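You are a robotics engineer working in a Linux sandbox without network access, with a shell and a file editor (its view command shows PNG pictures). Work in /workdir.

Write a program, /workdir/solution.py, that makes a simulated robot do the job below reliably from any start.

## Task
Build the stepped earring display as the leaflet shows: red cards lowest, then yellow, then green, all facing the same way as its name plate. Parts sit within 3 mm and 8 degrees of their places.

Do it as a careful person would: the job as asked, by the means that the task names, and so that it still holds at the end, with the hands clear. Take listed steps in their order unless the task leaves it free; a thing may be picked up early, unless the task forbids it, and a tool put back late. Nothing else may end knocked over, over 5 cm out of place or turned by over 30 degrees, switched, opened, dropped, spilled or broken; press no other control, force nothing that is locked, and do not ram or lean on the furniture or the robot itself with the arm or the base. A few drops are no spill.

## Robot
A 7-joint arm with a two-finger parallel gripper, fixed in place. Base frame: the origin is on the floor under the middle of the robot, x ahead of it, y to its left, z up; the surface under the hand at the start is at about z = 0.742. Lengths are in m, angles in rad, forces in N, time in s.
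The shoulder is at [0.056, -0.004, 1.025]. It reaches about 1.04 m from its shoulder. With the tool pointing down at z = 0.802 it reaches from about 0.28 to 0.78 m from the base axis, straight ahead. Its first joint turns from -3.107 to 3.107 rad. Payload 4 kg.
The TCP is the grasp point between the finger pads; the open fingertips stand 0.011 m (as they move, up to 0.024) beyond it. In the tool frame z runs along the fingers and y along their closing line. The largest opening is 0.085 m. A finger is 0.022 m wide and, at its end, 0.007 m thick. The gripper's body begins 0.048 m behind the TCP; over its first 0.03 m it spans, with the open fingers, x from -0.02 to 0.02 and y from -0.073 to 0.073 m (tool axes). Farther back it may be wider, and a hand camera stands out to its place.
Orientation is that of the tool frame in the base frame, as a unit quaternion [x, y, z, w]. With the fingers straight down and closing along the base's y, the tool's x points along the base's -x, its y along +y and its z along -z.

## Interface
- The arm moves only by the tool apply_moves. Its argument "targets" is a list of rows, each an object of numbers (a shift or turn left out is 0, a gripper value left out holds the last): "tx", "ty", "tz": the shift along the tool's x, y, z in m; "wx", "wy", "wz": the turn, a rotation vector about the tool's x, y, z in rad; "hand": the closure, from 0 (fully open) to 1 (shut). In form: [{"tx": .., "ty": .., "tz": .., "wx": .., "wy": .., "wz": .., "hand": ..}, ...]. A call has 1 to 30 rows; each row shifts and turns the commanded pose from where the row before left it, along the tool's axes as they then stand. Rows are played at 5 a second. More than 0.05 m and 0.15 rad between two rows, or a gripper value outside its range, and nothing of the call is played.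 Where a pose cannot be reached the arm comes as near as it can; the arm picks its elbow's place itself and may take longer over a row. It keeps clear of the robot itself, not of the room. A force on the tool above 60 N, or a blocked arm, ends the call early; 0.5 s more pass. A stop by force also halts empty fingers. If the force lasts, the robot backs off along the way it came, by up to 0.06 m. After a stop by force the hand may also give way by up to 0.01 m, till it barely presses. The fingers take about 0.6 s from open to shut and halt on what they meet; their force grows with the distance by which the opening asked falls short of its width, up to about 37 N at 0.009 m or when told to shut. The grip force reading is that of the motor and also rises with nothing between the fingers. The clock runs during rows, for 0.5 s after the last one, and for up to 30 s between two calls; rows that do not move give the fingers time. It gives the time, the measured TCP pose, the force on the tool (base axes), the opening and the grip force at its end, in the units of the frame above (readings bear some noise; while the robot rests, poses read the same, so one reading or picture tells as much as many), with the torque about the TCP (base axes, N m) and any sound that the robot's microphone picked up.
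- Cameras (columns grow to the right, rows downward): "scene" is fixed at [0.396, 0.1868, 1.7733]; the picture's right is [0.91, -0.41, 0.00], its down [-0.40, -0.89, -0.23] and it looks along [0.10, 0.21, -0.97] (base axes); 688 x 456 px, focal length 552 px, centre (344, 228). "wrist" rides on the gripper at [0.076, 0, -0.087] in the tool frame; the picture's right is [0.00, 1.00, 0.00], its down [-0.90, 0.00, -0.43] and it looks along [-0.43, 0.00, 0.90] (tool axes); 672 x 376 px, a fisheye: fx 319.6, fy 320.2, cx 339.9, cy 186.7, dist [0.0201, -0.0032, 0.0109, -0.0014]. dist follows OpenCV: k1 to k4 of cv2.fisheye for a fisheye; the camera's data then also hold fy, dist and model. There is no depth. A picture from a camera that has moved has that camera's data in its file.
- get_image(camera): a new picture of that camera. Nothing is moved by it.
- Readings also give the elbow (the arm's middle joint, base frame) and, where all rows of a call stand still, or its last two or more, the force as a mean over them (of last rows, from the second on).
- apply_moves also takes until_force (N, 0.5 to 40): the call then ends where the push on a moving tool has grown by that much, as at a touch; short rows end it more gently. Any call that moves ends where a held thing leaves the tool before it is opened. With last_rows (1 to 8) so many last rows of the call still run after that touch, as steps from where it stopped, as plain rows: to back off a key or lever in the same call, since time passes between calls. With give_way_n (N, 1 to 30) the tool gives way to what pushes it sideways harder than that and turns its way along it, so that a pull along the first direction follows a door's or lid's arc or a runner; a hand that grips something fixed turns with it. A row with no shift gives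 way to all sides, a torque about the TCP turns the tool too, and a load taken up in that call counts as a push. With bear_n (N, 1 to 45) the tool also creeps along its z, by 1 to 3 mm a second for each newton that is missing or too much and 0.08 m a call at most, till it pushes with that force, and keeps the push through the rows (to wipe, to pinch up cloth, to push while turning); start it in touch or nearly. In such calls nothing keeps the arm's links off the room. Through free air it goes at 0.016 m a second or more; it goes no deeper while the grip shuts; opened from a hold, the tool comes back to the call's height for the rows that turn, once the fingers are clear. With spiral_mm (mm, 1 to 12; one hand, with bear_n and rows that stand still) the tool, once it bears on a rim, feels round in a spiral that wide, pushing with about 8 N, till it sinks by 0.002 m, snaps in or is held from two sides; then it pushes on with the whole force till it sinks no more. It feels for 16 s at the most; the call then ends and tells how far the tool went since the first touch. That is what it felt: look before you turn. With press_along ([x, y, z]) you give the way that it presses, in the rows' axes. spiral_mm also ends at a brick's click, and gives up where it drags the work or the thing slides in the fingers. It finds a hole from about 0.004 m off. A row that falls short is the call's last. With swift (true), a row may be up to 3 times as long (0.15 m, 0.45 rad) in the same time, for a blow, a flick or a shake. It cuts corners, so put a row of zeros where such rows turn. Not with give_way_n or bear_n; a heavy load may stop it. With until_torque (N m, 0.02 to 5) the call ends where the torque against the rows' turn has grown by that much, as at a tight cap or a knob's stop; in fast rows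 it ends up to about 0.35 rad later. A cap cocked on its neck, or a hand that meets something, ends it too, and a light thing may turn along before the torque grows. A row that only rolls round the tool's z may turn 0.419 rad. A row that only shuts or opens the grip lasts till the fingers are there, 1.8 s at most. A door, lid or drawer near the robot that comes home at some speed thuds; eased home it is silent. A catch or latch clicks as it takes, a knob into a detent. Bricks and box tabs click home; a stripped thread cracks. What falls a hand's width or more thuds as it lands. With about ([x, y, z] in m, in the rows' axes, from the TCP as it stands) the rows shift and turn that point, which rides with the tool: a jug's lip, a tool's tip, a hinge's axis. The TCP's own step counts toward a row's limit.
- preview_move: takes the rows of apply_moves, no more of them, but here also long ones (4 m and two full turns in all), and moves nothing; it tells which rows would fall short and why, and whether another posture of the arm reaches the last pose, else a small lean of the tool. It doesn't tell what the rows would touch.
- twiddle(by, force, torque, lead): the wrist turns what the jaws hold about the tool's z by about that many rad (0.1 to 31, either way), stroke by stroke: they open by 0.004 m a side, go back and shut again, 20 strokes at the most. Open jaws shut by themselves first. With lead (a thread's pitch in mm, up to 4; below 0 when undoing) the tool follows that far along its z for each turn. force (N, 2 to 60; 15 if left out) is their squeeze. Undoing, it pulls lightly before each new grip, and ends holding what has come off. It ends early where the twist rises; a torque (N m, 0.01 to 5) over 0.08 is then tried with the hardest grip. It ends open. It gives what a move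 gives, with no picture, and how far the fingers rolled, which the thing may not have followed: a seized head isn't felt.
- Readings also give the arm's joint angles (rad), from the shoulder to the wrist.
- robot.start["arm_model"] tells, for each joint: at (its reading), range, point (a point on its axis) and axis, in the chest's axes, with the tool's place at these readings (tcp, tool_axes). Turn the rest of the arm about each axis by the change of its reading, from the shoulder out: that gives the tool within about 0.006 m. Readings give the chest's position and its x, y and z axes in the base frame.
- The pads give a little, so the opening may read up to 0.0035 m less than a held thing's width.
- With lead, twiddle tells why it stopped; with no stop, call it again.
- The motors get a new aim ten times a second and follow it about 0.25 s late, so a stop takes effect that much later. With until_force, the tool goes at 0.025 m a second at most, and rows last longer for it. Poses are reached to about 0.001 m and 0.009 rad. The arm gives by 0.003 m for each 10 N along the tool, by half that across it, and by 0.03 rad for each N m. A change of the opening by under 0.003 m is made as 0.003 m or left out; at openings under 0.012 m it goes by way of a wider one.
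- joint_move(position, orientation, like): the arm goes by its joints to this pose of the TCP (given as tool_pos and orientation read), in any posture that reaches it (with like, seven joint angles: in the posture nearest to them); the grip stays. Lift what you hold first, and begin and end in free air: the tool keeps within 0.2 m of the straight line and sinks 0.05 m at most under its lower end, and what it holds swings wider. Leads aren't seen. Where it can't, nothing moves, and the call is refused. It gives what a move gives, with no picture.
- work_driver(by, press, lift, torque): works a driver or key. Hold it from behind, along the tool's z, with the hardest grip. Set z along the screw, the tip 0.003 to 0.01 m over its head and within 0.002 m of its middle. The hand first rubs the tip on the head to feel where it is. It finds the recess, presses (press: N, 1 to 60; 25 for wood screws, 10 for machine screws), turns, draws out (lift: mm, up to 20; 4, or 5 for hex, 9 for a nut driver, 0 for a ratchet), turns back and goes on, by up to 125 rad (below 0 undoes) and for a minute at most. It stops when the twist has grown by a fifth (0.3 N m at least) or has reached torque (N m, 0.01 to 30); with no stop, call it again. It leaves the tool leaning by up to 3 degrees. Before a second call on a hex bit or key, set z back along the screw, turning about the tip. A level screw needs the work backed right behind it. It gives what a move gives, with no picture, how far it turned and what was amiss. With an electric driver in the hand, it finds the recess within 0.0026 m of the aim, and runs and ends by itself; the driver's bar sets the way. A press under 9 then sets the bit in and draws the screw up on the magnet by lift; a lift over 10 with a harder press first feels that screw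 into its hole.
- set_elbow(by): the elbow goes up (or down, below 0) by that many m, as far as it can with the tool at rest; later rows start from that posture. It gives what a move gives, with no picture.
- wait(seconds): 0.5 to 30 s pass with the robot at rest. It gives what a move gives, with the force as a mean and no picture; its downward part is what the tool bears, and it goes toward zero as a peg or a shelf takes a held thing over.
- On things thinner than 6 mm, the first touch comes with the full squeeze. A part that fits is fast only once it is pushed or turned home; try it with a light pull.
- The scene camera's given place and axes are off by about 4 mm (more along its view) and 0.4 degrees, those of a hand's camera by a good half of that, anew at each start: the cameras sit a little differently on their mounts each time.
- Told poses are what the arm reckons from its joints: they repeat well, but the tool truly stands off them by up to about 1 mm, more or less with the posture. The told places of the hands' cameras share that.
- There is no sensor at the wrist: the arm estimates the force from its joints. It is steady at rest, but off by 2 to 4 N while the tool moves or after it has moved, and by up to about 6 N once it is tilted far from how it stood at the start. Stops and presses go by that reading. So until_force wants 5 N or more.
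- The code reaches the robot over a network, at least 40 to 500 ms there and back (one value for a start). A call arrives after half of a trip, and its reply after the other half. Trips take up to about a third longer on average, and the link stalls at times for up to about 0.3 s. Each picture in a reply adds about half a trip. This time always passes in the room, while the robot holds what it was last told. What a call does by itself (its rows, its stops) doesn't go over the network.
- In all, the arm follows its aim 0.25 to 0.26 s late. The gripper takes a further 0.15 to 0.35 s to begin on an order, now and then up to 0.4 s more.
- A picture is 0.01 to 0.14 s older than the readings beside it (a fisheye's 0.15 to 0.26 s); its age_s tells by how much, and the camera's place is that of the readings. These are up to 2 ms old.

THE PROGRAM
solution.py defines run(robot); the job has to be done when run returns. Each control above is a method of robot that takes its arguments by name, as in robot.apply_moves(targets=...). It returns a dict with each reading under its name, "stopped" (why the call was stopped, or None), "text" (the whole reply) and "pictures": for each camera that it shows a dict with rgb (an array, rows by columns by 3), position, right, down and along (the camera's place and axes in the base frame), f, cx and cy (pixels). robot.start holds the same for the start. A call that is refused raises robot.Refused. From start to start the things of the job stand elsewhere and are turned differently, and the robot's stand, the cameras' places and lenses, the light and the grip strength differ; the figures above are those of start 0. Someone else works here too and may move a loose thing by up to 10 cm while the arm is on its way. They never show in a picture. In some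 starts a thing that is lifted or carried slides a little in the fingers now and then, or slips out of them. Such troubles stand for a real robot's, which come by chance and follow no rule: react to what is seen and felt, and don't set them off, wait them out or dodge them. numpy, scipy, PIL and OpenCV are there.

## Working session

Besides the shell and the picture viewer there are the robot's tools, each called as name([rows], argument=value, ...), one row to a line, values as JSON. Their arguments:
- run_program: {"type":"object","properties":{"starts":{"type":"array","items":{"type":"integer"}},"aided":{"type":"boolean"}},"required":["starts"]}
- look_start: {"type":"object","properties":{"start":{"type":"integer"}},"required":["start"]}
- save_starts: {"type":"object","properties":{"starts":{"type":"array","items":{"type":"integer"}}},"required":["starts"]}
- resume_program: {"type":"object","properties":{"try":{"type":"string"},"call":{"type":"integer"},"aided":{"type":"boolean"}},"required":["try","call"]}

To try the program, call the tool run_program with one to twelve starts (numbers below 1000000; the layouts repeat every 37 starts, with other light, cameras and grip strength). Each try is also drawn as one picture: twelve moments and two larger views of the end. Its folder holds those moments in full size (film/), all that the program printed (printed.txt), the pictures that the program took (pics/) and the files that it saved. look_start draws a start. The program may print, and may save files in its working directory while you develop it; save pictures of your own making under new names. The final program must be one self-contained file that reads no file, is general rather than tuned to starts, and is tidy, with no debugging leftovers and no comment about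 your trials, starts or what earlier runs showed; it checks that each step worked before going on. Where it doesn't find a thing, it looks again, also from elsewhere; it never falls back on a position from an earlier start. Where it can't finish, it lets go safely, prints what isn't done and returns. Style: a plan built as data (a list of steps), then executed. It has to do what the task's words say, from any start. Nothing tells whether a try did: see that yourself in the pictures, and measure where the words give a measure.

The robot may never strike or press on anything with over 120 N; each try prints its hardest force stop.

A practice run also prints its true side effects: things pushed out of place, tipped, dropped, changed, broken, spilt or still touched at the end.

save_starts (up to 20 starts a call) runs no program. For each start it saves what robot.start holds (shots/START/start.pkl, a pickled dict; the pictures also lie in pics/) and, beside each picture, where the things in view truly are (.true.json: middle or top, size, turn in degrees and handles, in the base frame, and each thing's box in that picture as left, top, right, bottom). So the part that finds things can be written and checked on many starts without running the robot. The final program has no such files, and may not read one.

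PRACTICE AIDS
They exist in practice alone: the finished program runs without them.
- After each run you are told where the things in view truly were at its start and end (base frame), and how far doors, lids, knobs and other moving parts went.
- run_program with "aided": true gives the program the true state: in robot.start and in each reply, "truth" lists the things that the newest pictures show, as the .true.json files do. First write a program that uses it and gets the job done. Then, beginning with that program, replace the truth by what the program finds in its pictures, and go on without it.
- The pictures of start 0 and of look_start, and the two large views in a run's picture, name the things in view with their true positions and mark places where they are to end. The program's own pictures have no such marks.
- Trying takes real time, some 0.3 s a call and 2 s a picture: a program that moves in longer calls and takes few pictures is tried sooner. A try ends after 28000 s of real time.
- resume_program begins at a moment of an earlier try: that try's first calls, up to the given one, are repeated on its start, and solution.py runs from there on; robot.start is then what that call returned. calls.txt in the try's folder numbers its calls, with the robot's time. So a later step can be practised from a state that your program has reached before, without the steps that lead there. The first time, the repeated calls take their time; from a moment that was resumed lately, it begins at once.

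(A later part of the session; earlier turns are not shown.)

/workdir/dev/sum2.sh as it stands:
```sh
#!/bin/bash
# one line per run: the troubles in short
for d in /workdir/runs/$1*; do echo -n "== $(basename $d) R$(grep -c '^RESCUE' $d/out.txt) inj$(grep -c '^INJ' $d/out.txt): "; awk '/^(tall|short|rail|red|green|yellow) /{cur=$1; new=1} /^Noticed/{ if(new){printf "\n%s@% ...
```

run_program(starts=[298,301,304,307,310,313,316,319,322,325,328,331])

```text
start 298: the program ran to its end; ended at 821 s after 430 calls; force stops 0; side effects: none; picture: runs/063_start298/film.png
truly, at the start (base frame, m): display base middle [0.55, 0.447, 0.755], turned -45.0 degrees; short post middle [0.654, 0.314, 0.762], turned -101.0 degrees; short post middle [0.818, 0.231, 0.762], turned 138.0 degrees; tall post middle [0.704, 0.054, 0.777], turned -93.0 degrees; tall post middle [0.654, 0.224, 0.777], turned 122.0 degrees; card rail middle [0.372, 0.278, 0.748], turned -44.0 degrees; card rail middle [0.442, 0.3, 0.748], turned -49.0 degrees; card rail middle [0.465, 0.344, 0.748], turned -49.0 degrees; red earring card middle [0.316, 0.576, 0.775], turned -48.0 degrees; red earring card middle [0.279, 0.439, 0.775], turned -48.0 degrees; red earring card middle [0.411, 0.56, 0.775], turned -48.0 degrees; yellow earring card middle [0.227, 0.495, 0.775], turned -48.0 degrees; yellow earring card middle [0.367, 0.52, 0.775], turned -48.0 degrees; yellow earring card middle [0.404, 0.657, 0.775], turned -48.0 degrees; green earring card middle [0.272, 0.535, 0.775], turned -48.0 degrees; green earring card middle [0.36, 0.616, 0.775], turned -48.0 degrees
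truly, at the end (base frame, m): display base middle [0.53, 0.428, 0.755], turned -45.0 degrees; short post middle [0.457, 0.502, 0.778], turned -177.0 degrees; short post middle [0.604, 0.353, 0.778], turned 123.0 degrees; tall post middle [0.644, 0.392, 0.793], turned -93.0 degrees; tall post middle [0.496, 0.541, 0.793], turned -59.0 degrees; card rail middle [0.569, 0.467, 0.824], turned -45.0 degrees; card rail middle [0.53, 0.427, 0.794], turned 135.0 degrees; card rail middle [0.491, 0.389, 0.764], turned -45.0 degrees; red earring card middle [0.447, 0.433, 0.791], turned -45.0 degrees; red earring card middle [0.491, 0.389, 0.791], turned -45.0 degrees; red earring card middle [0.535, 0.344, 0.791], turned -45.0 degrees; yellow earring card middle [0.53, 0.427, 0.821], turned -45.0 degrees; yellow earring card middle [0.486, 0.471, 0.821], turned -45.0 degrees; yellow earring card middle [0.575, 0.384, 0.821], turned -45.0 degrees; green earring card middle [0.57, 0.467, 0.851], turned -45.0 degrees; green earring card middle [0.613, 0.422, 0.851], turned -45.0 degrees
cpu 57 pics 146

start 301: the program ran to its end; ended at 784 s after 394 calls; force stops 0; side effects: none; picture: runs/063_start301/film.png
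truly, at the start (base frame, m): display base middle [0.559, 0.377, 0.747], turned -54.0 degrees; short post middle [0.737, 0.097, 0.754], turned 2.0 degrees; short post middle [0.653, 0.13, 0.754], turned 65.0 degrees; tall post middle [0.703, 0.232, 0.769], turned -109.0 degrees; tall post middle [0.615, 0.214, 0.769], turned -66.0 degrees; card rail middle [0.372, 0.212, 0.74], turned -59.0 degrees; card rail middle [0.417, 0.254, 0.74], turned -55.0 degrees; card rail middle [0.479, 0.254, 0.74], turned -55.0 degrees; red earring card middle [0.323, 0.547, 0.767], turned -54.0 degrees; red earring card middle [0.271, 0.415, 0.767], turned -54.0 degrees; red earring card middle [0.416, 0.521, 0.767], turned -54.0 degrees; yellow earring card middle [0.226, 0.476, 0.767], turned -54.0 degrees; yellow earring card middle [0.368, 0.485, 0.767], turned -54.0 degrees; yellow earring card middle [0.42, 0.617, 0.767], turned -54.0 degrees; green earring card middle [0.274, 0.511, 0.767], turned -54.0 degrees; green earring card middle [0.371, 0.582, 0.767], turned -54.0 degrees
truly, at the end (base frame, m): display base middle [0.559, 0.377, 0.747], turned -54.0 degrees; short post middle [0.62, 0.292, 0.77], turned -97.0 degrees; short post middle [0.497, 0.462, 0.77], turned 116.0 degrees; tall post middle [0.542, 0.494, 0.785], turned -107.0 degrees; tall post middle [0.665, 0.324, 0.785], turned -60.0 degrees; card rail middle [0.603, 0.409, 0.816], turned 126.0 degrees; card rail middle [0.559, 0.378, 0.786], turned -54.0 degrees; card rail middle [0.514, 0.345, 0.756], turned 126.0 degrees; red earring card middle [0.477, 0.395, 0.783], turned -54.0 degrees; red earring card middle [0.551, 0.296, 0.783], turned -54.0 degrees; red earring card middle [0.514, 0.345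, 0.783], turned -54.0 degrees; yellow earring card middle [0.524, 0.429, 0.813], turned -54.0 degrees; yellow earring card middle [0.559, 0.378, 0.813], turned -54.0 degrees; yellow earring card middle [0.595, 0.327, 0.813], turned -54.0 degrees; green earring card middle [0.603, 0.409, 0.843], turned -54.0 degrees; green earring card middle [0.641, 0.359, 0.843], turned -54.0 degrees
cpu 52 pics 137

start 304: the program ran to its end; ended at 806 s after 438 calls; force stops 0; side effects: none; picture: runs/063_start304/film.png
truly, at the start (base frame, m): display base middle [0.382, 0.464, 0.747], turned -43.0 degrees; short post middle [0.622, 0.339, 0.754], turned 173.0 degrees; short post middle [0.424, 0.197, 0.754], turned -107.0 degrees; tall post middle [0.451, 0.278, 0.769], turned -30.0 degrees; tall post middle [0.492, 0.054, 0.769], turned -163.0 degrees; card rail middle [0.255, 0.248, 0.74], turned -44.0 degrees; card rail middle [0.302, 0.299, 0.74], turned -50.0 degrees; card rail middle [0.323, 0.359, 0.74], turned -41.0 degrees; red earring card middle [0.142, 0.568, 0.767], turned -41.0 degrees; red earring card middle [0.121, 0.427, 0.767], turned -41.0 degrees; red earring card middle [0.239, 0.563, 0.767], turned -41.0 degrees; yellow earring card middle [0.064, 0.477, 0.767], turned -41.0 degrees; yellow earring card middle [0.2, 0.518, 0.767], turned -41.0 degrees; yellow earring card middle [0.221, 0.658, 0.767], turned -41.0 degrees; green earring card middle [0.103, 0.523, 0.767], turned -41.0 degrees; green earring card middle [0.182, 0.613, 0.767], turned -41.0 degrees
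truly, at the end (base frame, m): display base middle [0.382, 0.464, 0.747], turned -43.0 degrees; short post middle [0.305, 0.535, 0.77], turned -5.0 degrees; short post middle [0.459, 0.393, 0.77], turned 165.0 degrees; tall post middle [0.342, 0.576, 0.785], turned -73.0 degrees; tall post middle [0.496, 0.434, 0.785], turned -85.0 degrees; card rail middle [0.419, 0.505, 0.816], turned 137.0 degrees; card rail middle [0.382, 0.464, 0.786], turned 137.0 degrees; card rail middle [0.345, 0.423, 0.756], turned -43.0 degrees; red earring card middle [0.299, 0.464, 0.783], turned -43.0 degrees; red earring card middle [0.345, 0.423, 0.783], turned -43.0 degrees; red earring card middle [0.39, 0.381, 0.783], turned -43.0 degrees; yellow earring card middle [0.428, 0.422, 0.813], turned -42.0 degrees; yellow earring card middle [0.382, 0.465, 0.813], turned -43.0 degrees; yellow earring card middle [0.336, 0.506, 0.813], turned -43.0 degrees; green earring card middle [0.374, 0.547, 0.843], turned -43.0 degrees; green earring card middle [0.465, 0.464, 0.843], turned -43.0 degrees
cpu 55 pics 150

start 307: the program ran to its end; ended at 1219 s after 508 calls; force stops 0; side effects: none; picture: runs/063_start307/film.png
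truly, at the start (base frame, m): display base middle [0.581, 0.45, 0.764], turned 136.0 degrees; short post middle [0.607, 0.21, 0.771], turned 118.0 degrees; short post middle [0.69, 0.319, 0.771], turned 97.0 degrees; tall post middle [0.657, 0.134, 0.786], turned -132.0 degrees; tall post middle [0.502, 0.233, 0.786], turned -108.0 degrees; card rail middle [0.35, 0.359, 0.757], turned -53.0 degrees; card rail middle [0.405, 0.378, 0.757], turned -49.0 degrees; card rail middle [0.433, 0.429, 0.757], turned -47.0 degrees; red earring card middle [0.299, 0.647, 0.784], turned -49.0 degrees; red earring card middle [0.258, 0.511, 0.784], turned -49.0 degrees; red earring card middle [0.394, 0.628, 0.784], turned -49.0 degrees; yellow earring card middle [0.208, 0.569, 0.784], turned -49.0 degrees; yellow earring card middle [0.349, 0.589, 0.784], turned -49.0 degrees; yellow earring card middle [0.391, 0.725, 0.784], turned -49.0 degrees; green earring card middle [0.254, 0.608, 0.784], turned -49.0 degrees; green earring card middle [0.345, 0.686, 0.784], turned -49.0 degrees
truly, at the end (base frame, m): display base middle [0.553, 0.424, 0.764], turned 135.0 degrees; short post middle [0.479, 0.498, 0.787], turned 178.0 degrees; short post middle [0.628, 0.35, 0.787], turned -115.0 degrees; tall post middle [0.44, 0.459, 0.802], turned 3.0 degrees; tall post middle [0.59, 0.311, 0.802], turned 32.0 degrees; card rail middle [0.515, 0.385, 0.833], turned -45.0 degrees; card rail middle [0.554, 0.424, 0.803], turned 135.0 degrees; card rail middle [0.592, 0.463, 0.773], turned 135.0 degrees; red earring card middle [0.592, 0.464, 0.8], turned 135.0 degrees; red earring card middle [0.636, 0.419, 0.8], turned 135.0 degrees; red earring card middle [0.548, 0.507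, 0.8], turned 135.0 degrees; yellow earring card middle [0.554, 0.424, 0.83], turned 135.0 degrees; yellow earring card middle [0.598, 0.381, 0.83], turned 135.0 degrees; yellow earring card middle [0.51, 0.467, 0.83], turned 135.0 degrees; green earring card middle [0.559, 0.342, 0.86], turned 135.0 degrees; green earring card middle [0.471, 0.429, 0.86], turned 135.0 degrees
cpu 78 pics 169

start 310: the program ran to its end; ended at 800 s after 437 calls; force stops 0; side effects: none; picture: runs/063_start310/film.png
truly, at the start (base frame, m): display base middle [0.422, 0.438, 0.756], turned -37.0 degrees; short post middle [0.734, 0.341, 0.763], turned 98.0 degrees; short post middle [0.463, 0.132, 0.763], turned -165.0 degrees; tall post middle [0.559, 0.341, 0.778], turned -100.0 degrees; tall post middle [0.578, 0.242, 0.778], turned 100.0 degrees; card rail middle [0.261, 0.249, 0.749], turned -34.0 degrees; card rail middle [0.363, 0.262, 0.749], turned 151.0 degrees; card rail middle [0.335, 0.35, 0.749], turned -33.0 degrees; red earring card middle [0.126, 0.53, 0.776], turned -33.0 degrees; red earring card middle [0.125, 0.388, 0.776], turned -33.0 degrees; red earring card middle [0.222, 0.54, 0.776], turned -33.0 degrees; yellow earring card middle [0.061, 0.429, 0.776], turned -33.0 degrees; yellow earring card middle [0.19, 0.489, 0.776], turned -33.0 degrees; yellow earring card middle [0.191, 0.631, 0.776], turned -33.0 degrees; green earring card middle [0.094, 0.48, 0.776], turned -33.0 degrees; green earring card middle [0.158, 0.581, 0.776], turned -33.0 degrees
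truly, at the end (base frame, m): display base middle [0.422, 0.438, 0.756], turned -37.0 degrees; short post middle [0.339, 0.501, 0.779], turned -82.0 degrees; tall post middle [0.372, 0.545, 0.794], turned -92.0 degrees; tall post middle [0.539, 0.418, 0.794], turned 63.0 degrees; card rail middle [0.455, 0.481, 0.825], turned 143.0 degrees; card rail middle [0.421, 0.438, 0.795], turned 143.0 degrees; card rail middle [0.389, 0.394, 0.765], turned 143.0 degrees; red earring card middle [0.339, 0.432, 0.792], turned -37.0 degrees; red earring card middle [0.438, 0.357, 0.792], turned -37.0 degrees; red earring card middle [0.389, 0.394, 0.792], turned -37.0 degrees; yellow earring card middle [0.421, 0.438, 0.822], turned -38.0 degrees; yellow earring card middle [0.471, 0.4, 0.822], turned -37.0 degrees; yellow earring card middle [0.372, 0.475, 0.822], turned -38.0 degrees; green earring card middle [0.455, 0.482, 0.852], turned -37.0 degrees; green earring card middle [0.505, 0.444, 0.852], turned -37.0 degrees; green earring card middle [0.406, 0.518, 0.852], turned -37.0 degrees
cpu 56 pics 146

start 313: the program ran to its end; ended at 799 s after 421 calls; force stops 0; side effects: none; picture: runs/063_start313/film.png
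truly, at the start (base frame, m): display base middle [0.415, 0.48, 0.752], turned -40.0 degrees; short post middle [0.473, 0.199, 0.759], turned 57.0 degrees; short post middle [0.58, 0.281, 0.759], turned -128.0 degrees; tall post middle [0.68, 0.352, 0.774], turned -175.0 degrees; tall post middle [0.438, 0.124, 0.774], turned 7.0 degrees; card rail middle [0.247, 0.278, 0.745], turned -41.0 degrees; card rail middle [0.286, 0.328, 0.745], turned -42.0 degrees; card rail middle [0.374, 0.346, 0.745], turned -37.0 degrees; red earring card middle [0.142, 0.557, 0.772], turned -37.0 degrees; red earring card middle [0.129, 0.416, 0.772], turned -37.0 degrees; red earring card middle [0.239, 0.559, 0.772], turned -37.0 degrees; yellow earring card middle [0.069, 0.462, 0.772], turned -37.0 degrees; yellow earring card middle [0.202, 0.511, 0.772], turned -37.0 degrees; yellow earring card middle [0.214, 0.652, 0.772], turned -37.0 degrees; green earring card middle [0.105, 0.509, 0.772], turned -37.0 degrees; green earring card middle [0.178, 0.605, 0.772], turned -37.0 degrees
truly, at the end (base frame, m): display base middle [0.416, 0.48, 0.752], turned -40.0 degrees; short post middle [0.497, 0.413, 0.775], turned -162.0 degrees; short post middle [0.335, 0.547, 0.775], turned -62.0 degrees; tall post middle [0.531, 0.455, 0.79], turned 10.0 degrees; tall post middle [0.37, 0.59, 0.79], turned -33.0 degrees; card rail middle [0.451, 0.523, 0.821], turned 140.0 degrees; card rail middle [0.415, 0.48, 0.791], turned -40.0 degrees; card rail middle [0.381, 0.438, 0.761], turned -40.0 degrees; red earring card middle [0.333, 0.478, 0.788], turned -40.0 degrees; red earring card middle [0.428, 0.398, 0.788], turned -40.0 degrees; red earring card middle [0.381, 0.438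, 0.788], turned -40.0 degrees; yellow earring card middle [0.368, 0.52, 0.818], turned -40.0 degrees; yellow earring card middle [0.463, 0.441, 0.818], turned -39.0 degrees; yellow earring card middle [0.416, 0.481, 0.818], turned -40.0 degrees; green earring card middle [0.403, 0.563, 0.848], turned -40.0 degrees; green earring card middle [0.451, 0.523, 0.848], turned -40.0 degrees
cpu 54 pics 145

start 316: the program ran to its end; ended at 884 s after 460 calls; force stops 0; side effects: none; picture: runs/063_start316/film.png
truly, at the start (base frame, m): display base middle [0.467, 0.413, 0.763], turned 130.0 degrees; short post middle [0.544, 0.124, 0.77], turned -155.0 degrees; short post middle [0.601, 0.223, 0.77], turned -32.0 degrees; tall post middle [0.55, 0.259, 0.785], turned 159.0 degrees; tall post middle [0.429, 0.058, 0.785], turned -140.0 degrees; card rail middle [0.261, 0.219, 0.756], turned -47.0 degrees; card rail middle [0.317, 0.255, 0.756], turned -52.0 degrees; card rail middle [0.342, 0.345, 0.756], turned 136.0 degrees; red earring card middle [0.208, 0.55, 0.783], turned -51.0 degrees; red earring card middle [0.161, 0.415, 0.783], turned -51.0 degrees; red earring card middle [0.302, 0.528, 0.783], turned -51.0 degrees; yellow earring card middle [0.114, 0.475, 0.783], turned -51.0 degrees; yellow earring card middle [0.255, 0.49, 0.783], turned -51.0 degrees; yellow earring card middle [0.302, 0.624, 0.783], turned -51.0 degrees; green earring card middle [0.161, 0.512, 0.783], turned -51.0 degrees; green earring card middle [0.255, 0.587, 0.783], turned -51.0 degrees
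truly, at the end (base frame, m): display base middle [0.467, 0.413, 0.763], turned 130.0 degrees; short post middle [0.535, 0.332, 0.786], turned -160.0 degrees; short post middle [0.401, 0.494, 0.786], turned 23.0 degrees; tall post middle [0.493, 0.297, 0.801], turned -71.0 degrees; tall post middle [0.358, 0.458, 0.801], turned -11.0 degrees; card rail middle [0.426, 0.378, 0.832], turned -50.0 degrees; card rail middle [0.468, 0.413, 0.802], turned 130.0 degrees; card rail middle [0.51, 0.448, 0.772], turned -50.0 degrees; red earring card middle [0.471, 0.496, 0.799], turned 130.0 degrees; red earring card middle [0.55, 0.4, 0.799], turned 130.0 degrees; red earring card middle [0.51, 0.447, 0.799], turned 130.0 degrees; yellow earring card middle [0.429, 0.46, 0.829], turned 130.0 degrees; yellow earring card middle [0.509, 0.366, 0.829], turned 130.0 degrees; yellow earring card middle [0.469, 0.413, 0.829], turned 130.0 degrees; green earring card middle [0.386, 0.426, 0.859], turned 130.0 degrees; green earring card middle [0.426, 0.379, 0.859], turned 130.0 degrees
cpu 58 pics 153

start 319: the program ran to its end; ended at 1033 s after 525 calls; force stops 0; side effects: none; picture: runs/063_start319/film.png
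truly, at the start (base frame, m): display base middle [0.438, 0.434, 0.758], turned -41.0 degrees; short post middle [0.46, 0.237, 0.765], turned -76.0 degrees; short post middle [0.648, 0.394, 0.765], turned 102.0 degrees; tall post middle [0.62, 0.134, 0.78], turned 114.0 degrees; tall post middle [0.542, 0.314, 0.78], turned -72.0 degrees; card rail middle [0.255, 0.256, 0.751], turned -44.0 degrees; card rail middle [0.315, 0.273, 0.751], turned -43.0 degrees; card rail middle [0.341, 0.361, 0.751], turned -37.0 degrees; red earring card middle [0.139, 0.561, 0.778], turned -41.0 degrees; red earring card middle [0.119, 0.421, 0.778], turned -41.0 degrees; red earring card middle [0.236, 0.557, 0.778], turned -41.0 degrees; yellow earring card middle [0.061, 0.47, 0.778], turned -41.0 degrees; yellow earring card middle [0.197, 0.512, 0.778], turned -41.0 degrees; yellow earring card middle [0.217, 0.652, 0.778], turned -41.0 degrees; green earring card middle [0.1, 0.516, 0.778], turned -41.0 degrees; green earring card middle [0.178, 0.607, 0.778], turned -41.0 degrees
truly, at the end (base frame, m): display base middle [0.438, 0.434, 0.758], turned -41.0 degrees; short post middle [0.359, 0.502, 0.781], turned 18.0 degrees; short post middle [0.517, 0.366, 0.781], turned -177.0 degrees; tall post middle [0.553, 0.407, 0.796], turned -48.0 degrees; tall post middle [0.395, 0.544, 0.796], turned -38.0 degrees; card rail middle [0.474, 0.476, 0.827], turned -41.0 degrees; card rail middle [0.438, 0.434, 0.797], turned -41.0 degrees; card rail middle [0.402, 0.392, 0.767], turned -41.0 degrees; red earring card middle [0.355, 0.432, 0.794], turned -41.0 degrees; red earring card middle [0.449, 0.352, 0.794], turned -41.0 degrees; red earring card middle [0.403,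 0.393, 0.794], turned -41.0 degrees; yellow earring card middle [0.438, 0.435, 0.824], turned -41.0 degrees; yellow earring card middle [0.391, 0.476, 0.824], turned -41.0 degrees; yellow earring card middle [0.485, 0.394, 0.824], turned -41.0 degrees; green earring card middle [0.427, 0.516, 0.854], turned -41.0 degrees; green earring card middle [0.521, 0.435, 0.854], turned -41.0 degrees
cpu 88 pics 177

start 322: the program ran to its end; ended at 1443 s after 684 calls; force stops 0; side effects: none; picture: runs/063_start322/film.png
truly, at the start (base frame, m): display base middle [0.476, 0.428, 0.749], turned -52.0 degrees; short post middle [0.615, 0.33, 0.756], turned -130.0 degrees; short post middle [0.698, 0.304, 0.756], turned 71.0 degrees; tall post middle [0.52, 0.199, 0.771], turned 88.0 degrees; tall post middle [0.751, 0.272, 0.771], turned -132.0 degrees; card rail middle [0.292, 0.254, 0.742], turned -43.0 degrees; card rail middle [0.306, 0.318, 0.742], turned -49.0 degrees; card rail middle [0.364, 0.335, 0.742], turned -45.0 degrees; red earring card middle [0.187, 0.582, 0.769], turned -45.0 degrees; red earring card middle [0.156, 0.443, 0.769], turned -45.0 degrees; red earring card middle [0.283, 0.571, 0.769], turned -45.0 degrees; yellow earring card middle [0.102, 0.497, 0.769], turned -45.0 degrees; yellow earring card middle [0.24, 0.528, 0.769], turned -45.0 degrees; yellow earring card middle [0.272, 0.667, 0.769], turned -45.0 degrees; green earring card middle [0.144, 0.54, 0.769], turned -45.0 degrees; green earring card middle [0.229, 0.624, 0.769], turned -45.0 degrees
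truly, at the end (base frame, m): display base middle [0.476, 0.428, 0.749], turned -52.0 degrees; short post middle [0.412, 0.511, 0.772], turned -167.0 degrees; short post middle [0.541, 0.346, 0.772], turned 80.0 degrees; tall post middle [0.454, 0.544, 0.787], turned 32.0 degrees; tall post middle [0.584, 0.379, 0.787], turned 176.0 degrees; card rail middle [0.518, 0.462, 0.818], turned 128.0 degrees; card rail middle [0.476, 0.428, 0.788], turned 128.0 degrees; card rail middle [0.433, 0.394, 0.758], turned 128.0 degrees; red earring card middle [0.471, 0.344, 0.785], turned -52.0 degrees; red earring card middle [0.396, 0.442, 0.785], turned -52.0 degrees; red earring card middle [0.433, 0.394, 0.785], turned -52.0 degrees; yellow earring card middle [0.476, 0.429, 0.815], turned -52.0 degrees; yellow earring card middle [0.515, 0.379, 0.815], turned -52.0 degrees; yellow earring card middle [0.438, 0.478, 0.815], turned -52.0 degrees; green earring card middle [0.481, 0.511, 0.845], turned -52.0 degrees; green earring card middle [0.557, 0.413, 0.845], turned -52.0 degrees
cpu 158 pics 224

start 325: the program ran to its end; ended at 854 s after 466 calls; force stops 0; side effects: none; picture: runs/063_start325/film.png
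truly, at the start (base frame, m): display base middle [0.54, 0.39, 0.745], turned -45.0 degrees; short post middle [0.544, 0.134, 0.752], turned -70.0 degrees; short post middle [0.605, 0.105, 0.752], turned -58.0 degrees; tall post middle [0.705, 0.293, 0.767], turned 35.0 degrees; tall post middle [0.691, 0.176, 0.767], turned 168.0 degrees; card rail middle [0.363, 0.193, 0.738], turned -49.0 degrees; card rail middle [0.369, 0.283, 0.738], turned -56.0 degrees; card rail middle [0.442, 0.297, 0.738], turned -47.0 degrees; red earring card middle [0.294, 0.525, 0.765], turned -51.0 degrees; red earring card middle [0.247, 0.391, 0.765], turned -51.0 degrees; red earring card middle [0.388, 0.503, 0.765], turned -51.0 degrees; yellow earring card middle [0.2, 0.45, 0.765], turned -51.0 degrees; yellow earring card middle [0.341, 0.466, 0.765], turned -51.0 degrees; yellow earring card middle [0.387, 0.6, 0.765], turned -51.0 degrees; green earring card middle [0.247, 0.488, 0.765], turned -51.0 degrees; green earring card middle [0.34, 0.563, 0.765], turned -51.0 degrees
truly, at the end (base frame, m): display base middle [0.54, 0.39, 0.745], turned -45.0 degrees; short post middle [0.466, 0.464, 0.768], turned 110.0 degrees; short post middle [0.614, 0.315, 0.768], turned -43.0 degrees; tall post middle [0.652, 0.354, 0.783], turned 20.0 degrees; tall post middle [0.505, 0.504, 0.783], turned 123.0 degrees; card rail middle [0.578, 0.429, 0.814], turned -45.0 degrees; card rail middle [0.54, 0.39, 0.784], turned 135.0 degrees; card rail middle [0.501, 0.351, 0.754], turned -45.0 degrees; red earring card middle [0.501, 0.351, 0.781], turned -45.0 degrees; red earring card middle [0.458, 0.395, 0.781], turned -45.0 degrees; red earring card middle [0.545, 0.307,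 0.781], turned -46.0 degrees; yellow earring card middle [0.496, 0.434, 0.811], turned -46.0 degrees; yellow earring card middle [0.54, 0.39, 0.811], turned -45.0 degrees; yellow earring card middle [0.584, 0.346, 0.811], turned -46.0 degrees; green earring card middle [0.535, 0.473, 0.841], turned -45.0 degrees; green earring card middle [0.622, 0.384, 0.841], turned -45.0 degrees
cpu 59 pics 158

start 328: the program ran to its end; ended at 4682 s after 2303 calls; force stops 0; side effects: none; picture: runs/063_start328/film.png
truly, at the start (base frame, m): display base middle [0.447, 0.406, 0.747], turned -59.0 degrees; short post middle [0.594, 0.235, 0.754], turned 127.0 degrees; short post middle [0.563, 0.176, 0.754], turned 30.0 degrees; tall post middle [0.635, 0.331, 0.769], turned 59.0 degrees; tall post middle [0.499, 0.15, 0.769], turned 5.0 degrees; card rail middle [0.283, 0.223, 0.74], turned -57.0 degrees; card rail middle [0.304, 0.299, 0.74], turned -47.0 degrees; card rail middle [0.35, 0.318, 0.74], turned -50.0 degrees; red earring card middle [0.206, 0.553, 0.767], turned -50.0 degrees; red earring card middle [0.162, 0.417, 0.767], turned -50.0 degrees; red earring card middle [0.301, 0.532, 0.767], turned -50.0 degrees; yellow earring card middle [0.114, 0.476, 0.767], turned -50.0 degrees; yellow earring card middle [0.254, 0.494, 0.767], turned -50.0 degrees; yellow earring card middle [0.298, 0.629, 0.767], turned -50.0 degrees; green earring card middle [0.16, 0.514, 0.767], turned -50.0 degrees; green earring card middle [0.252, 0.591, 0.767], turned -50.0 degrees
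truly, at the end (base frame, m): display base middle [0.447, 0.406, 0.747], turned -59.0 degrees; short post middle [0.594, 0.235, 0.754], turned 127.0 degrees; short post middle [0.563, 0.176, 0.754], turned 30.0 degrees; tall post middle [0.635, 0.331, 0.769], turned 59.0 degrees; tall post middle [0.499, 0.15, 0.769], turned 5.0 degrees; card rail middle [0.283, 0.223, 0.74], turned -57.0 degrees; card rail middle [0.304, 0.299, 0.74], turned -47.0 degrees; card rail middle [0.35, 0.318, 0.74], turned -50.0 degrees; red earring card middle [0.206, 0.553, 0.767], turned -50.0 degrees; red earring card middle [0.162, 0.417, 0.767], turned -50.0 degrees; red earring card middle [0.301, 0.532, 0.767], turned -50.0 degrees; yellow earring card middle [0.114, 0.476, 0.767], turned -50.0 degrees; yellow earring card middle [0.254, 0.494, 0.767], turned -50.0 degrees; yellow earring card middle [0.298, 0.629, 0.767], turned -50.0 degrees; green earring card middle [0.16, 0.514, 0.767], turned -50.0 degrees; green earring card middle [0.252, 0.591, 0.767], turned -50.0 degrees
cpu 310 pics 840

start 331: the program ran to its end; ended at 1024 s after 543 calls; force stops 0; side effects: none; picture: runs/063_start331/film.png
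truly, at the start (base frame, m): display base middle [0.556, 0.416, 0.761], turned -63.0 degrees; short post middle [0.659, 0.144, 0.768], turned 144.0 degrees; short post middle [0.535, 0.184, 0.768], turned -73.0 degrees; tall post middle [0.828, 0.281, 0.783], turned -135.0 degrees; tall post middle [0.525, 0.236, 0.783], turned -157.0 degrees; card rail middle [0.338, 0.28, 0.754], turned -47.0 degrees; card rail middle [0.372, 0.333, 0.754], turned -54.0 degrees; card rail middle [0.412, 0.378, 0.754], turned -53.0 degrees; red earring card middle [0.295, 0.602, 0.781], turned -54.0 degrees; red earring card middle [0.242, 0.471, 0.781], turned -54.0 degrees; red earring card middle [0.388, 0.576, 0.781], turned -54.0 degrees; yellow earring card middle [0.197, 0.532, 0.781], turned -54.0 degrees; yellow earring card middle [0.339, 0.541, 0.781], turned -54.0 degrees; yellow earring card middle [0.392, 0.672, 0.781], turned -54.0 degrees; green earring card middle [0.246, 0.567, 0.781], turned -54.0 degrees; green earring card middle [0.343, 0.637, 0.781], turned -54.0 degrees
truly, at the end (base frame, m): display base middle [0.542, 0.403, 0.761], turned -62.0 degrees; short post middle [0.592, 0.31, 0.784], turned 142.0 degrees; short post middle [0.494, 0.496, 0.784], turned -15.0 degrees; tall post middle [0.64, 0.335, 0.799], turned 133.0 degrees; tall post middle [0.542, 0.521, 0.799], turned 170.0 degrees; card rail middle [0.591, 0.428, 0.83], turned 118.0 degrees; card rail middle [0.542, 0.402, 0.8], turned 118.0 degrees; card rail middle [0.493, 0.377, 0.77], turned -62.0 degrees; red earring card middle [0.493, 0.376, 0.797], turned -62.0 degrees; red earring card middle [0.464, 0.432, 0.797], turned -62.0 degrees; red earring card middle [0.522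, 0.321, 0.797], turned -62.0 degrees; yellow earring card middle [0.543, 0.402, 0.827], turned -62.0 degrees; yellow earring card middle [0.514, 0.458, 0.827], turned -62.0 degrees; yellow earring card middle [0.571, 0.347, 0.827], turned -62.0 degrees; green earring card middle [0.59, 0.428, 0.857], turned -62.0 degrees; green earring card middle [0.619, 0.373, 0.857], turned -62.0 degrees
cpu 75 pics 178
```

```bash
cd /workdir && dev/sum2.sh 063
```

```text
== 063_start298 R0 inj0:  The display is built.;
== 063_start301 R0 inj0:  The display is built.;
== 063_start304 R0 inj0:  The display is built.;
== 063_start307 R0 inj0:  rail@89; DROP; The display is built.;
== 063_start310 R0 inj0:  The display is built.;
== 063_start313 R0 inj0:  The display is built.;
== 063_start316 R0 inj0:  The display is built.;
== 063_start319 R0 inj0:  rail@81; DROP; red@164; DROP; The display is built.;
== 063_start322 R6 inj0:  green@102; DROPx2; yellow@204; DROP; The display is built.;
== 063_start325 R0 inj0:  The display is built.;
== 063_start328 R0 inj0:  tall@5; no tall post is found within reach.; the display is not found.x5; FAIL; tall@22; no tall post is found within reach.; the display is not found.x5; FAIL; short@37; no short post is found within reach.; the display is not found.x5; FAIL; short@52; no short post is found within reach.; the display is not found.x5; FAIL; rail@67; no rail is found within reach.; the display is not found.x5; FAIL; the display is not found.x2; tall@107; no tall post is found within reach.; the display is not found.x5; FAIL; tall@122; no tall post is found within reach.; the display is not found.x5; FAIL; short@137; no short post is found within reach.; the display is not found.x5; FAIL; short@152; no short post is found within reach.; the display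 is not found.x5; FAIL; rail@167; no rail is found within reach.; the display is not found.x5; FAIL; the display is not found.x2; tall@207; no tall post is found within reach.; the display is not found.x5; FAIL; tall@222; no tall post is found within reach.; the display is not found.x5; FAIL; short@237; no short post is found within reach.; the display is not found.x5; FAIL; short@252; no short post is found within reach.; the display is not found.x5; FAIL; rail@267; no rail is found within reach.; the display is not found.x5; FAIL; the display is not found.x2; tall@307; no tall post is found within reach.; the display is not found.x5; FAIL; tall@322; no tall post is found within reach.; the display is not found.x5; FAIL; short@337; no short post is found within reach.; the display is not found.x5; FAIL; short@352; no short post is found within reach.; the display is not found.x5; FAIL; rail@367; no rail is found within reach.; the display is not found.x5; FAIL; the display is not found.x2; Not done:;
== 063_start331 R0 inj0:  green@122; DROP; The display is built.;
```

```bash
cd /workdir; ls; head -c 2500 runs/063_start328/out.txt; ls runs/063_start328 runs/063_start328/pics | head -40
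```

```text
build.sh
dev
final.sh
pics
runs
shots
solution.py
src
src_v17
src_v24
src_v42
src_v47
src_v50
src_v51
src_v56
src_v62
start0
  stock 0 RESCUE missing ['rail', 'short post', 'tall post', 'red card', 'yellow card', 'green card']
plate 0.9495058059692383 1.0138447284698486
mount [-11.4  -0.5  24.1   6.5  16.1 -32.3] table 0.6999 0
tall post [-0.1   0.06  0.02] 98.5
Noticed: no tall post is found within reach.
UNFOLD swing [0.152, 0.347, -0.911, 1.944, 0.527, 0.733, 1.134]
Noticed: the display is not found.
UNFOLD swing [0.304, 0.494, -1.236, 1.927, 0.763, 0.871, 1.67]
UNFOLD unfold [0.614, 0.641, -0.963, 1.463, 0.531, 1.309, 1.223]
Noticed: the display is not found.
UNFOLD swing [0.246, 0.604, -1.389, 1.923, 0.901, 0.983, 1.56]
UNFOLD unfold [0.543, 0.707, -1.115, 1.459, 0.642, 1.367, 1.148]
Noticed: the display is not found.
UNFOLD swing [0.188, 0.426, -1.103, 1.866, 0.485, 0.845, 1.89]
Noticed: the display is not found.
UNFOLD swing [0.456, 0.433, -1.117, 1.915, 0.742, 0.834, 1.744]
Noticed: the display is not found.
Noticed: every attempt has failed.
UNFOLD swing [0.115, 0.593, -1.382, 1.859, 0.726, 1.044, 1.6]
UNFOLD unfold [0.48, 0.682, -1.047, 1.452, 0.599, 1.349, 1.093]
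tall post [0.1  0.06 0.02] 321.1
Noticed: no tall post is found within reach.
Noticed: the display is not found.
UNFOLD swing [0.408, 0.394, -1.028, 1.923, 0.59, 0.792, 1.827]
Noticed: the display is not found.
UNFOLD swing [0.253, 0.579, -1.358, 1.922, 0.873, 0.962, 1.588]
UNFOLD unfold [0.56, 0.689, -1.072, 1.454, 0.607, 1.358, 1.178]
Noticed: the display is not found.
UNFOLD swing [0.195, 0.415, -1.089, 1.869, 0.473, 0.84, 1.895]
Noticed: the display is not found.
UNFOLD swing [0.461, 0.433, -1.11, 1.915, 0.74, 0.833, 1.744]
Noticed: the display is not found.
Noticed: every attempt has failed.
UNFOLD swing [0.117, 0.59, -1.375, 1.859, 0.721, 1.038, 1.6]
UNFOLD unfold [0.482, 0.674, -1.031, 1.456, 0.581, 1.34, 1.103]
short post [-0.1   0.    0.02] 537.3
Noticed: no short post is found within reach.
Noticed: the display is not found.
UNFOLD swing [0.396, 0.41, -1.059, 1.92, 0.621, 0.81, 1.798]
Noticed: the display is not found.
UNFOLD swing [0.25, 0.602, -1.384, 1.92, 0.894, 0.983, 1.574]
UNFOLD unfold [0.555, 0.703, -1.093, 1.447, 0.627, 1.372, 1.168]
Noticed: the display is not found.
UNFOLD swing [0.188, 0.424, -1.101, 1.869, 0.482, 0.84, 1.894]
Noticed: the display is not found.
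UNFOLD swing [0.459, 0.428, -1.108, 1.92, 0.738, 0.826, 1.744]
Noticed: the display is not found.
Noticed: every attempt has failed.
UNFOLD swing [0.105, 0.59, -1.384, 1.868, 0.721, 1.028, 1.6]
UNFOLD unfold [0.48, 0.672, -1.033,runs/063_start328:
calls.pkl
calls.txt
film
film.png
log.pkl
moves.txt
out.txt
pics
printed.txt
solution.py
start.pkl
top.pkl

runs/063_start328/pics:
000_scene.json
000_scene.png
000_wrist.json
000_wrist.png
003_wrist.json
003_wrist.png
006_wrist.json
006_wrist.png
008_wrist.json
008_wrist.png
011_wrist.json
011_wrist.png
013_wrist.json
013_wrist.png
016_wrist.json
016_wrist.png
018_wrist.json
018_wrist.png
021_wrist.json
021_wrist.png
024_wrist.json
024_wrist.png
026_wrist.json
026_wrist.png
029_wrist.json
```

```bash
cd /workdir; cat src/60_bench*
```

```text
# ---------------------------------------------------------------- looking round

TABLE = 0.742             # about; the true height is measured

# Camera place, point looked at and roll of the hand. Places are counted from the base on the
# table: to the right, away from the robot and up.
GLANCE = (((-0.1, -0.05, 0.37), (-0.12, 0, 0), 0.8), ((0, 0, 0.37), (0, 0, 0), 0.0),
          ((0.1, -0.05, 0.37), (0.12, 0, 0), -0.8))
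PLATE_SIGHTS = (((0.06, -0.27, 0.27), (0, -0.08, 0), -1.6), ((-0.06, -0.27, 0.27), (0, -0.08, 0), 1.6))
CLOSE_UP = (((0.1, -0.12, 0.31), (0.02, 0, 0.04), -1.2), ((0, -0.02, 0.32), (0, 0, 0.04), 0.0),
            ((-0.1, -0.12, 0.31), (-0.02, 0, 0.04), 1.2))
AROUND = (((0.16, 0, 0.3), (0, 0, 0), -1.2), ((0.02, -0.17, 0.3), (0, 0, 0), -1.2), ((0, 0.06, 0.3), (0, 0, 0), 0.0),
          ((-0.04, -0.03, 0.3), (0, 0, 0), 0.8), ((-0.16, 0, 0.3), (0, 0, 0), 1.2))
OVERVIEW = (((0.26, -0.32, 0.28), (0.24, -0.10, 0), -2.2), ((0.25, -0.08, 0.36), (0.27, -0.06, 0), -1.2),
            ((0.12, -0.10, 0.33), (0.02, -0.08, 0), -1.6), ((0.00, 0.00, 0.36), (0.00, -0.08, 0), 0.0),
            ((-0.12, -0.10, 0.33), (-0.02, -0.08, 0), 1.6), ((-0.25, -0.14, 0.34), (-0.27, -0.08, 0), 1.2),
            ((-0.30, -0.40, 0.27), (-0.26, -0.14, 0), 1.9), ((-0.12, -0.30, 0.26), (-0.14, -0.10, 0), 2.4))


class Bench:
    """What stands on the table, and the looking that keeps this up to date."""

    def __init__(self, robot):
        self.robot, self.arm = robot, Arm(robot)
        self.mount = np.eye(4)
        self.camera = inverse(self.arm.tool) @ View(robot.start["pictures"]["wrist"], self.mount).told
        self.table = TABLE
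        self.built, self.loose = [], []     # the display so far, its base first; the other parts
        self.lost = []                      # parts that have gone astray, as they were last known
        self.sighted = set()                # those of them that have been seen since
        self.vacant = []                    # the holder's slots from which cards have been taken
        self.top = None
        self.held = None                    # the part in the fingers, in the tool's frame

    def snap(self):
        picture = self.robot.get_image(camera="wrist")["pictures"]["wrist"]
        held = self.held and Part(self.held.kind, self.arm.tool @ self.held.pose)
        return View(picture, self.mount, self.arm.tool, self.arm.opening, held)

    def frame_at(self, point):
        """Axes on the table under a point: x to the robot's right, y away from it."""
        return pose((*point[:2], self.table), (0, 0, self.arm.bearing(point) - np.pi / 2))

    def viewpoint(self, eye, target, roll):
        """A tool pose in reach that shows target, clear of the fingers, from about eye."""
        for ease in np.linspace(0, 1, 21):
            sight = unit(target - eye)
            lean = unit(np.cross(-UP, sight)) * np.arccos(-sight[2])
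            T = tool_pose(eye, self.arm.bearing(eye) + roll * (1 - ease / 2), lean)
            T = T @ turn(y=0.25) @ shift(*-self.camera[:3, 3])
            if self.arm.strain(T) < 1:
                return T
            eye = eye + 0.02 * self.arm.outward(eye) * np.sign(0.55 - np.linalg.norm(self.arm.wrist(T)))
        raise Trouble("a place cannot be looked at")

    def look(self, frame, sights):
        """Pictures from high above the table, one for each row of eye, target and roll."""
        views = []
        for eye, target, roll in sights:
            self.arm.swing(self.viewpoint(apply(frame, eye), apply(frame, target), roll))
            views.append(self.snap())
        return views

    @property
    def base(self):
        return self.built[0]

    def others(self, *parts):
        return [part for part in self.built + self.loose if part not in parts]

    def from_base(self, points):
        """How far the nearest of some points lies from the base, seen from above."""
        return self.base.solids[0].gap(apply(inverse(self.base.pose), points) * [1, 1, 0]).min()

    def find_base(self):
        """Looks for the base, first where the scene camera points and then to both sides."""
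        scene = self.robot.start["pictures"]["scene"]
        eye, along = np.array(scene["position"]), np.array(scene["along"])
        ahead = 0.55 * self.arm.outward(eye + along * (TABLE - eye[2]) / along[2])
        frames = [self.frame_at(self.arm.shoulder + apply(turn(z=swing), ahead)) for swing in (0, -0.7, 0.7, -1.4)]
        self.arm.unfold(self.viewpoint(*apply(frames[0], GLANCE[0][:2]), GLANCE[0][2]))
        for frame in frames:
            views = self.look(frame, GLANCE)
            for guess in Chart(views, frame[:3, 3], 0.4).guesses("base", 2):
                base = Part("base", guess)
                fit(views, [[base]], FLOATING, radius=8, calibrate=True)
                if is_there(views, base, []):
                    return base, views
                for view in views:
                    view.pose = view.told
        raise Trouble("the base is not found")

    def survey(self):
        """Finds every part, and with them the table's height and how the camera sits on the hand."""
        base, views = self.find_base()
        self.mount, self.table = inverse(views[0].told) @ views[0].pose, base.pose[2, 3]
        frame = self.frame_at(base.middle)
        views += self.look(frame, OVERVIEW)
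        fit(views, [[base]], FLOATING, calibrate=True)
        self.built, self.table = [base], base.pose[2, 3]
        self.loose = self.chart(views).search("rail", 6, self.built)
        fit(views, [[part] for part in self.others()], FLOATING, radius=2, calibrate=True)
        self.mount, self.table = inverse(views[0].told) @ views[0].pose, base.pose[2, 3]
        self.take_stock(views)
        self.face_base(views)
        under_robot = pose((*self.arm.shoulder[:2], self.table), frame[:3, :3])
        self.top = Tabletop(self.chart(views), self.others(), under_robot)

    def missing(self, kind):
        """How many parts of a kind are not accounted for."""
        return KIT[kind] - [part.kind for part in [*self.others(), self.held] if part].count(kind)

    def strays(self, kind):
        return [part for part in self.lost if part.kind == kind][:max(0, self.missing(kind))]

    def forget_found(self):
        self.lost = [part for kind in KIT for part in self.strays(kind)]

    def lose_held(self):
        """The held part has left the fingers; it counts as lost until it is seen again."""
        if self.held:
            self.lost.append(Part(self.held.kind, self.arm.tool @ self.held.pose))
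        self.held = None

    def take_stock(self, views):
        """Checks that the standing parts are still there and searches for others that stand."""
        for part in list(self.loose):
            if part.slotted:
                fit_in_slot(views, part, self.others(part))
            fit_standing(views, part, self.others(part))
            if not is_there(views, part, self.others(part)):
                self.loose.remove(part)
                self.lost.append(Part(part.kind, part.pose))
        chart = self.chart(views)
        for family, count in (("rail", 6), ("post", 10), ("card", 18), ("rail", 12), ("post", 20), ("card", 45)):
            if any(SHAPES[kind].family == family and self.missing(kind) > 0 for kind in KIT):
                for part in chart.search(family, count, self.others()):
                    if self.missing(part.kind) > 0:
                        self.loose.append(part)
        self.forget_found()
        print("  stock", len(self.loose), "RESCUE missing" * any(map(self.missing, KIT)), [kind for kind in KIT if self.missing(kind)])  # DEBUG

    def haunts(self, part, earlier, others):
        """Poses at which to look for a lost part: its last ones, then the likeliest ones of the whole table."""
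        yield from (part.pose, *earlier)
        frame = self.frame_at(self.base.middle)
        views = self.look(frame, OVERVIEW)
        tiles = apply(frame, list(itertools.product((-0.375, -0.125, 0.125, 0.375), (-0.25, 0), [0])))
        sightings = [find_fallen(views, part, tile, self.top, others) for tile in tiles]
        for sighting in sorted(sightings, key=lambda sighting: -sighting.merit)[:4]:
            yield sighting.part.pose
        yield moved(part.pose, frame[:3, :3] @ (0.04, -0.04, 0))

    def seek(self, part, earlier=()):
        """Finds out how a lost part lies. Gives the pictures of it."""
        likely, certain = {"post": (0.42, 0.5), "card": (0.42, 0.66), "rail": (0.65, 0.72)}[part.shape.family]
        self.sighted.discard(part)
        others = self.others() + [other for other in self.lost if other in self.sighted]
        best = Sighting(likely, None, None)
        for guess in (Part(part.kind, at) for at in self.haunts(part, earlier, others)):
            nearer = np.clip(0.07 - self.top.from_things([guess.middle])[0], 0, 0.15)
            frame = self.frame_at(guess.middle) @ shift(y=-nearer)
            best = max(best, find_fallen(self.look(frame, AROUND), guess, frame[:3, 3], self.top, others),
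                       key=lambda sighting: sighting.merit)
            if best.merit > certain:
                break
        if not best.part:
            raise Trouble(f"a fallen {part.kind} is not found")
        print("  found", best.views[-1].index, mm(best.part.middle))  # DEBUG
        self.sighted.add(part)
        part.pose = best.part.pose
        if part.shape.family == "post":
            part.pose = part.pose @ turn(z=np.arctan2(part.pose[2, 1], part.pose[2, 0]))
        return best.views

    def find_display(self, views):
        """Finds the display again, also where it has been moved."""
        here = self.base.pose

        def found_near(guess):
            carry(self.built, guess @ turn(z=np.pi * (guess[:3, 0] @ here[:3, 0] < 0)))
            fit(views, [self.built], LEVEL, radius=8)
            return agreement(views, self.built) > 0.45

        if not found_near(here) and not any(map(found_near, Chart(views, here[:3, 3], 0.3).guesses("base", 5))):
            carry(self.built, here)
            raise Trouble("the display is not found")

    def look_again(self, attempt):
        """Looks the whole table over, from other places at each attempt."""
        aside = turn(z=2.4 * attempt) @ shift(x=0.03) @ turn(z=-2.4 * attempt)
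        views = self.look(self.frame_at(self.base.middle) @ aside, OVERVIEW)
        self.find_display(views)
        return views

    def chart(self, views):
        return Chart(views, apply(self.frame_at(self.base.middle), (0, -0.08, 0)), 0.5)

    def face_base(self, views):
        """Turns the base's frame so that its front is the side with the name plate.

        Only the near side shows; where that is plain wood, the plate is on the far one.
        """
        near, far = sorted((self.base.pose @ turn(z=angle) for angle in (0, np.pi)),
                           key=lambda T: -T[:3, 1] @ self.arm.outward(T[:3, 3]))
        contrast = plate_contrast(views, near)
        if contrast < 1.5:
            contrast = plate_contrast(self.look(self.frame_at(self.base.middle), PLATE_SIGHTS), near) or contrast
        print("plate", plate_contrast(views, near), contrast)  # DEBUG
        if not contrast:
            raise Trouble("the sides of the base cannot be seen")
        self.base.pose = near if contrast > 1.27 else far
```

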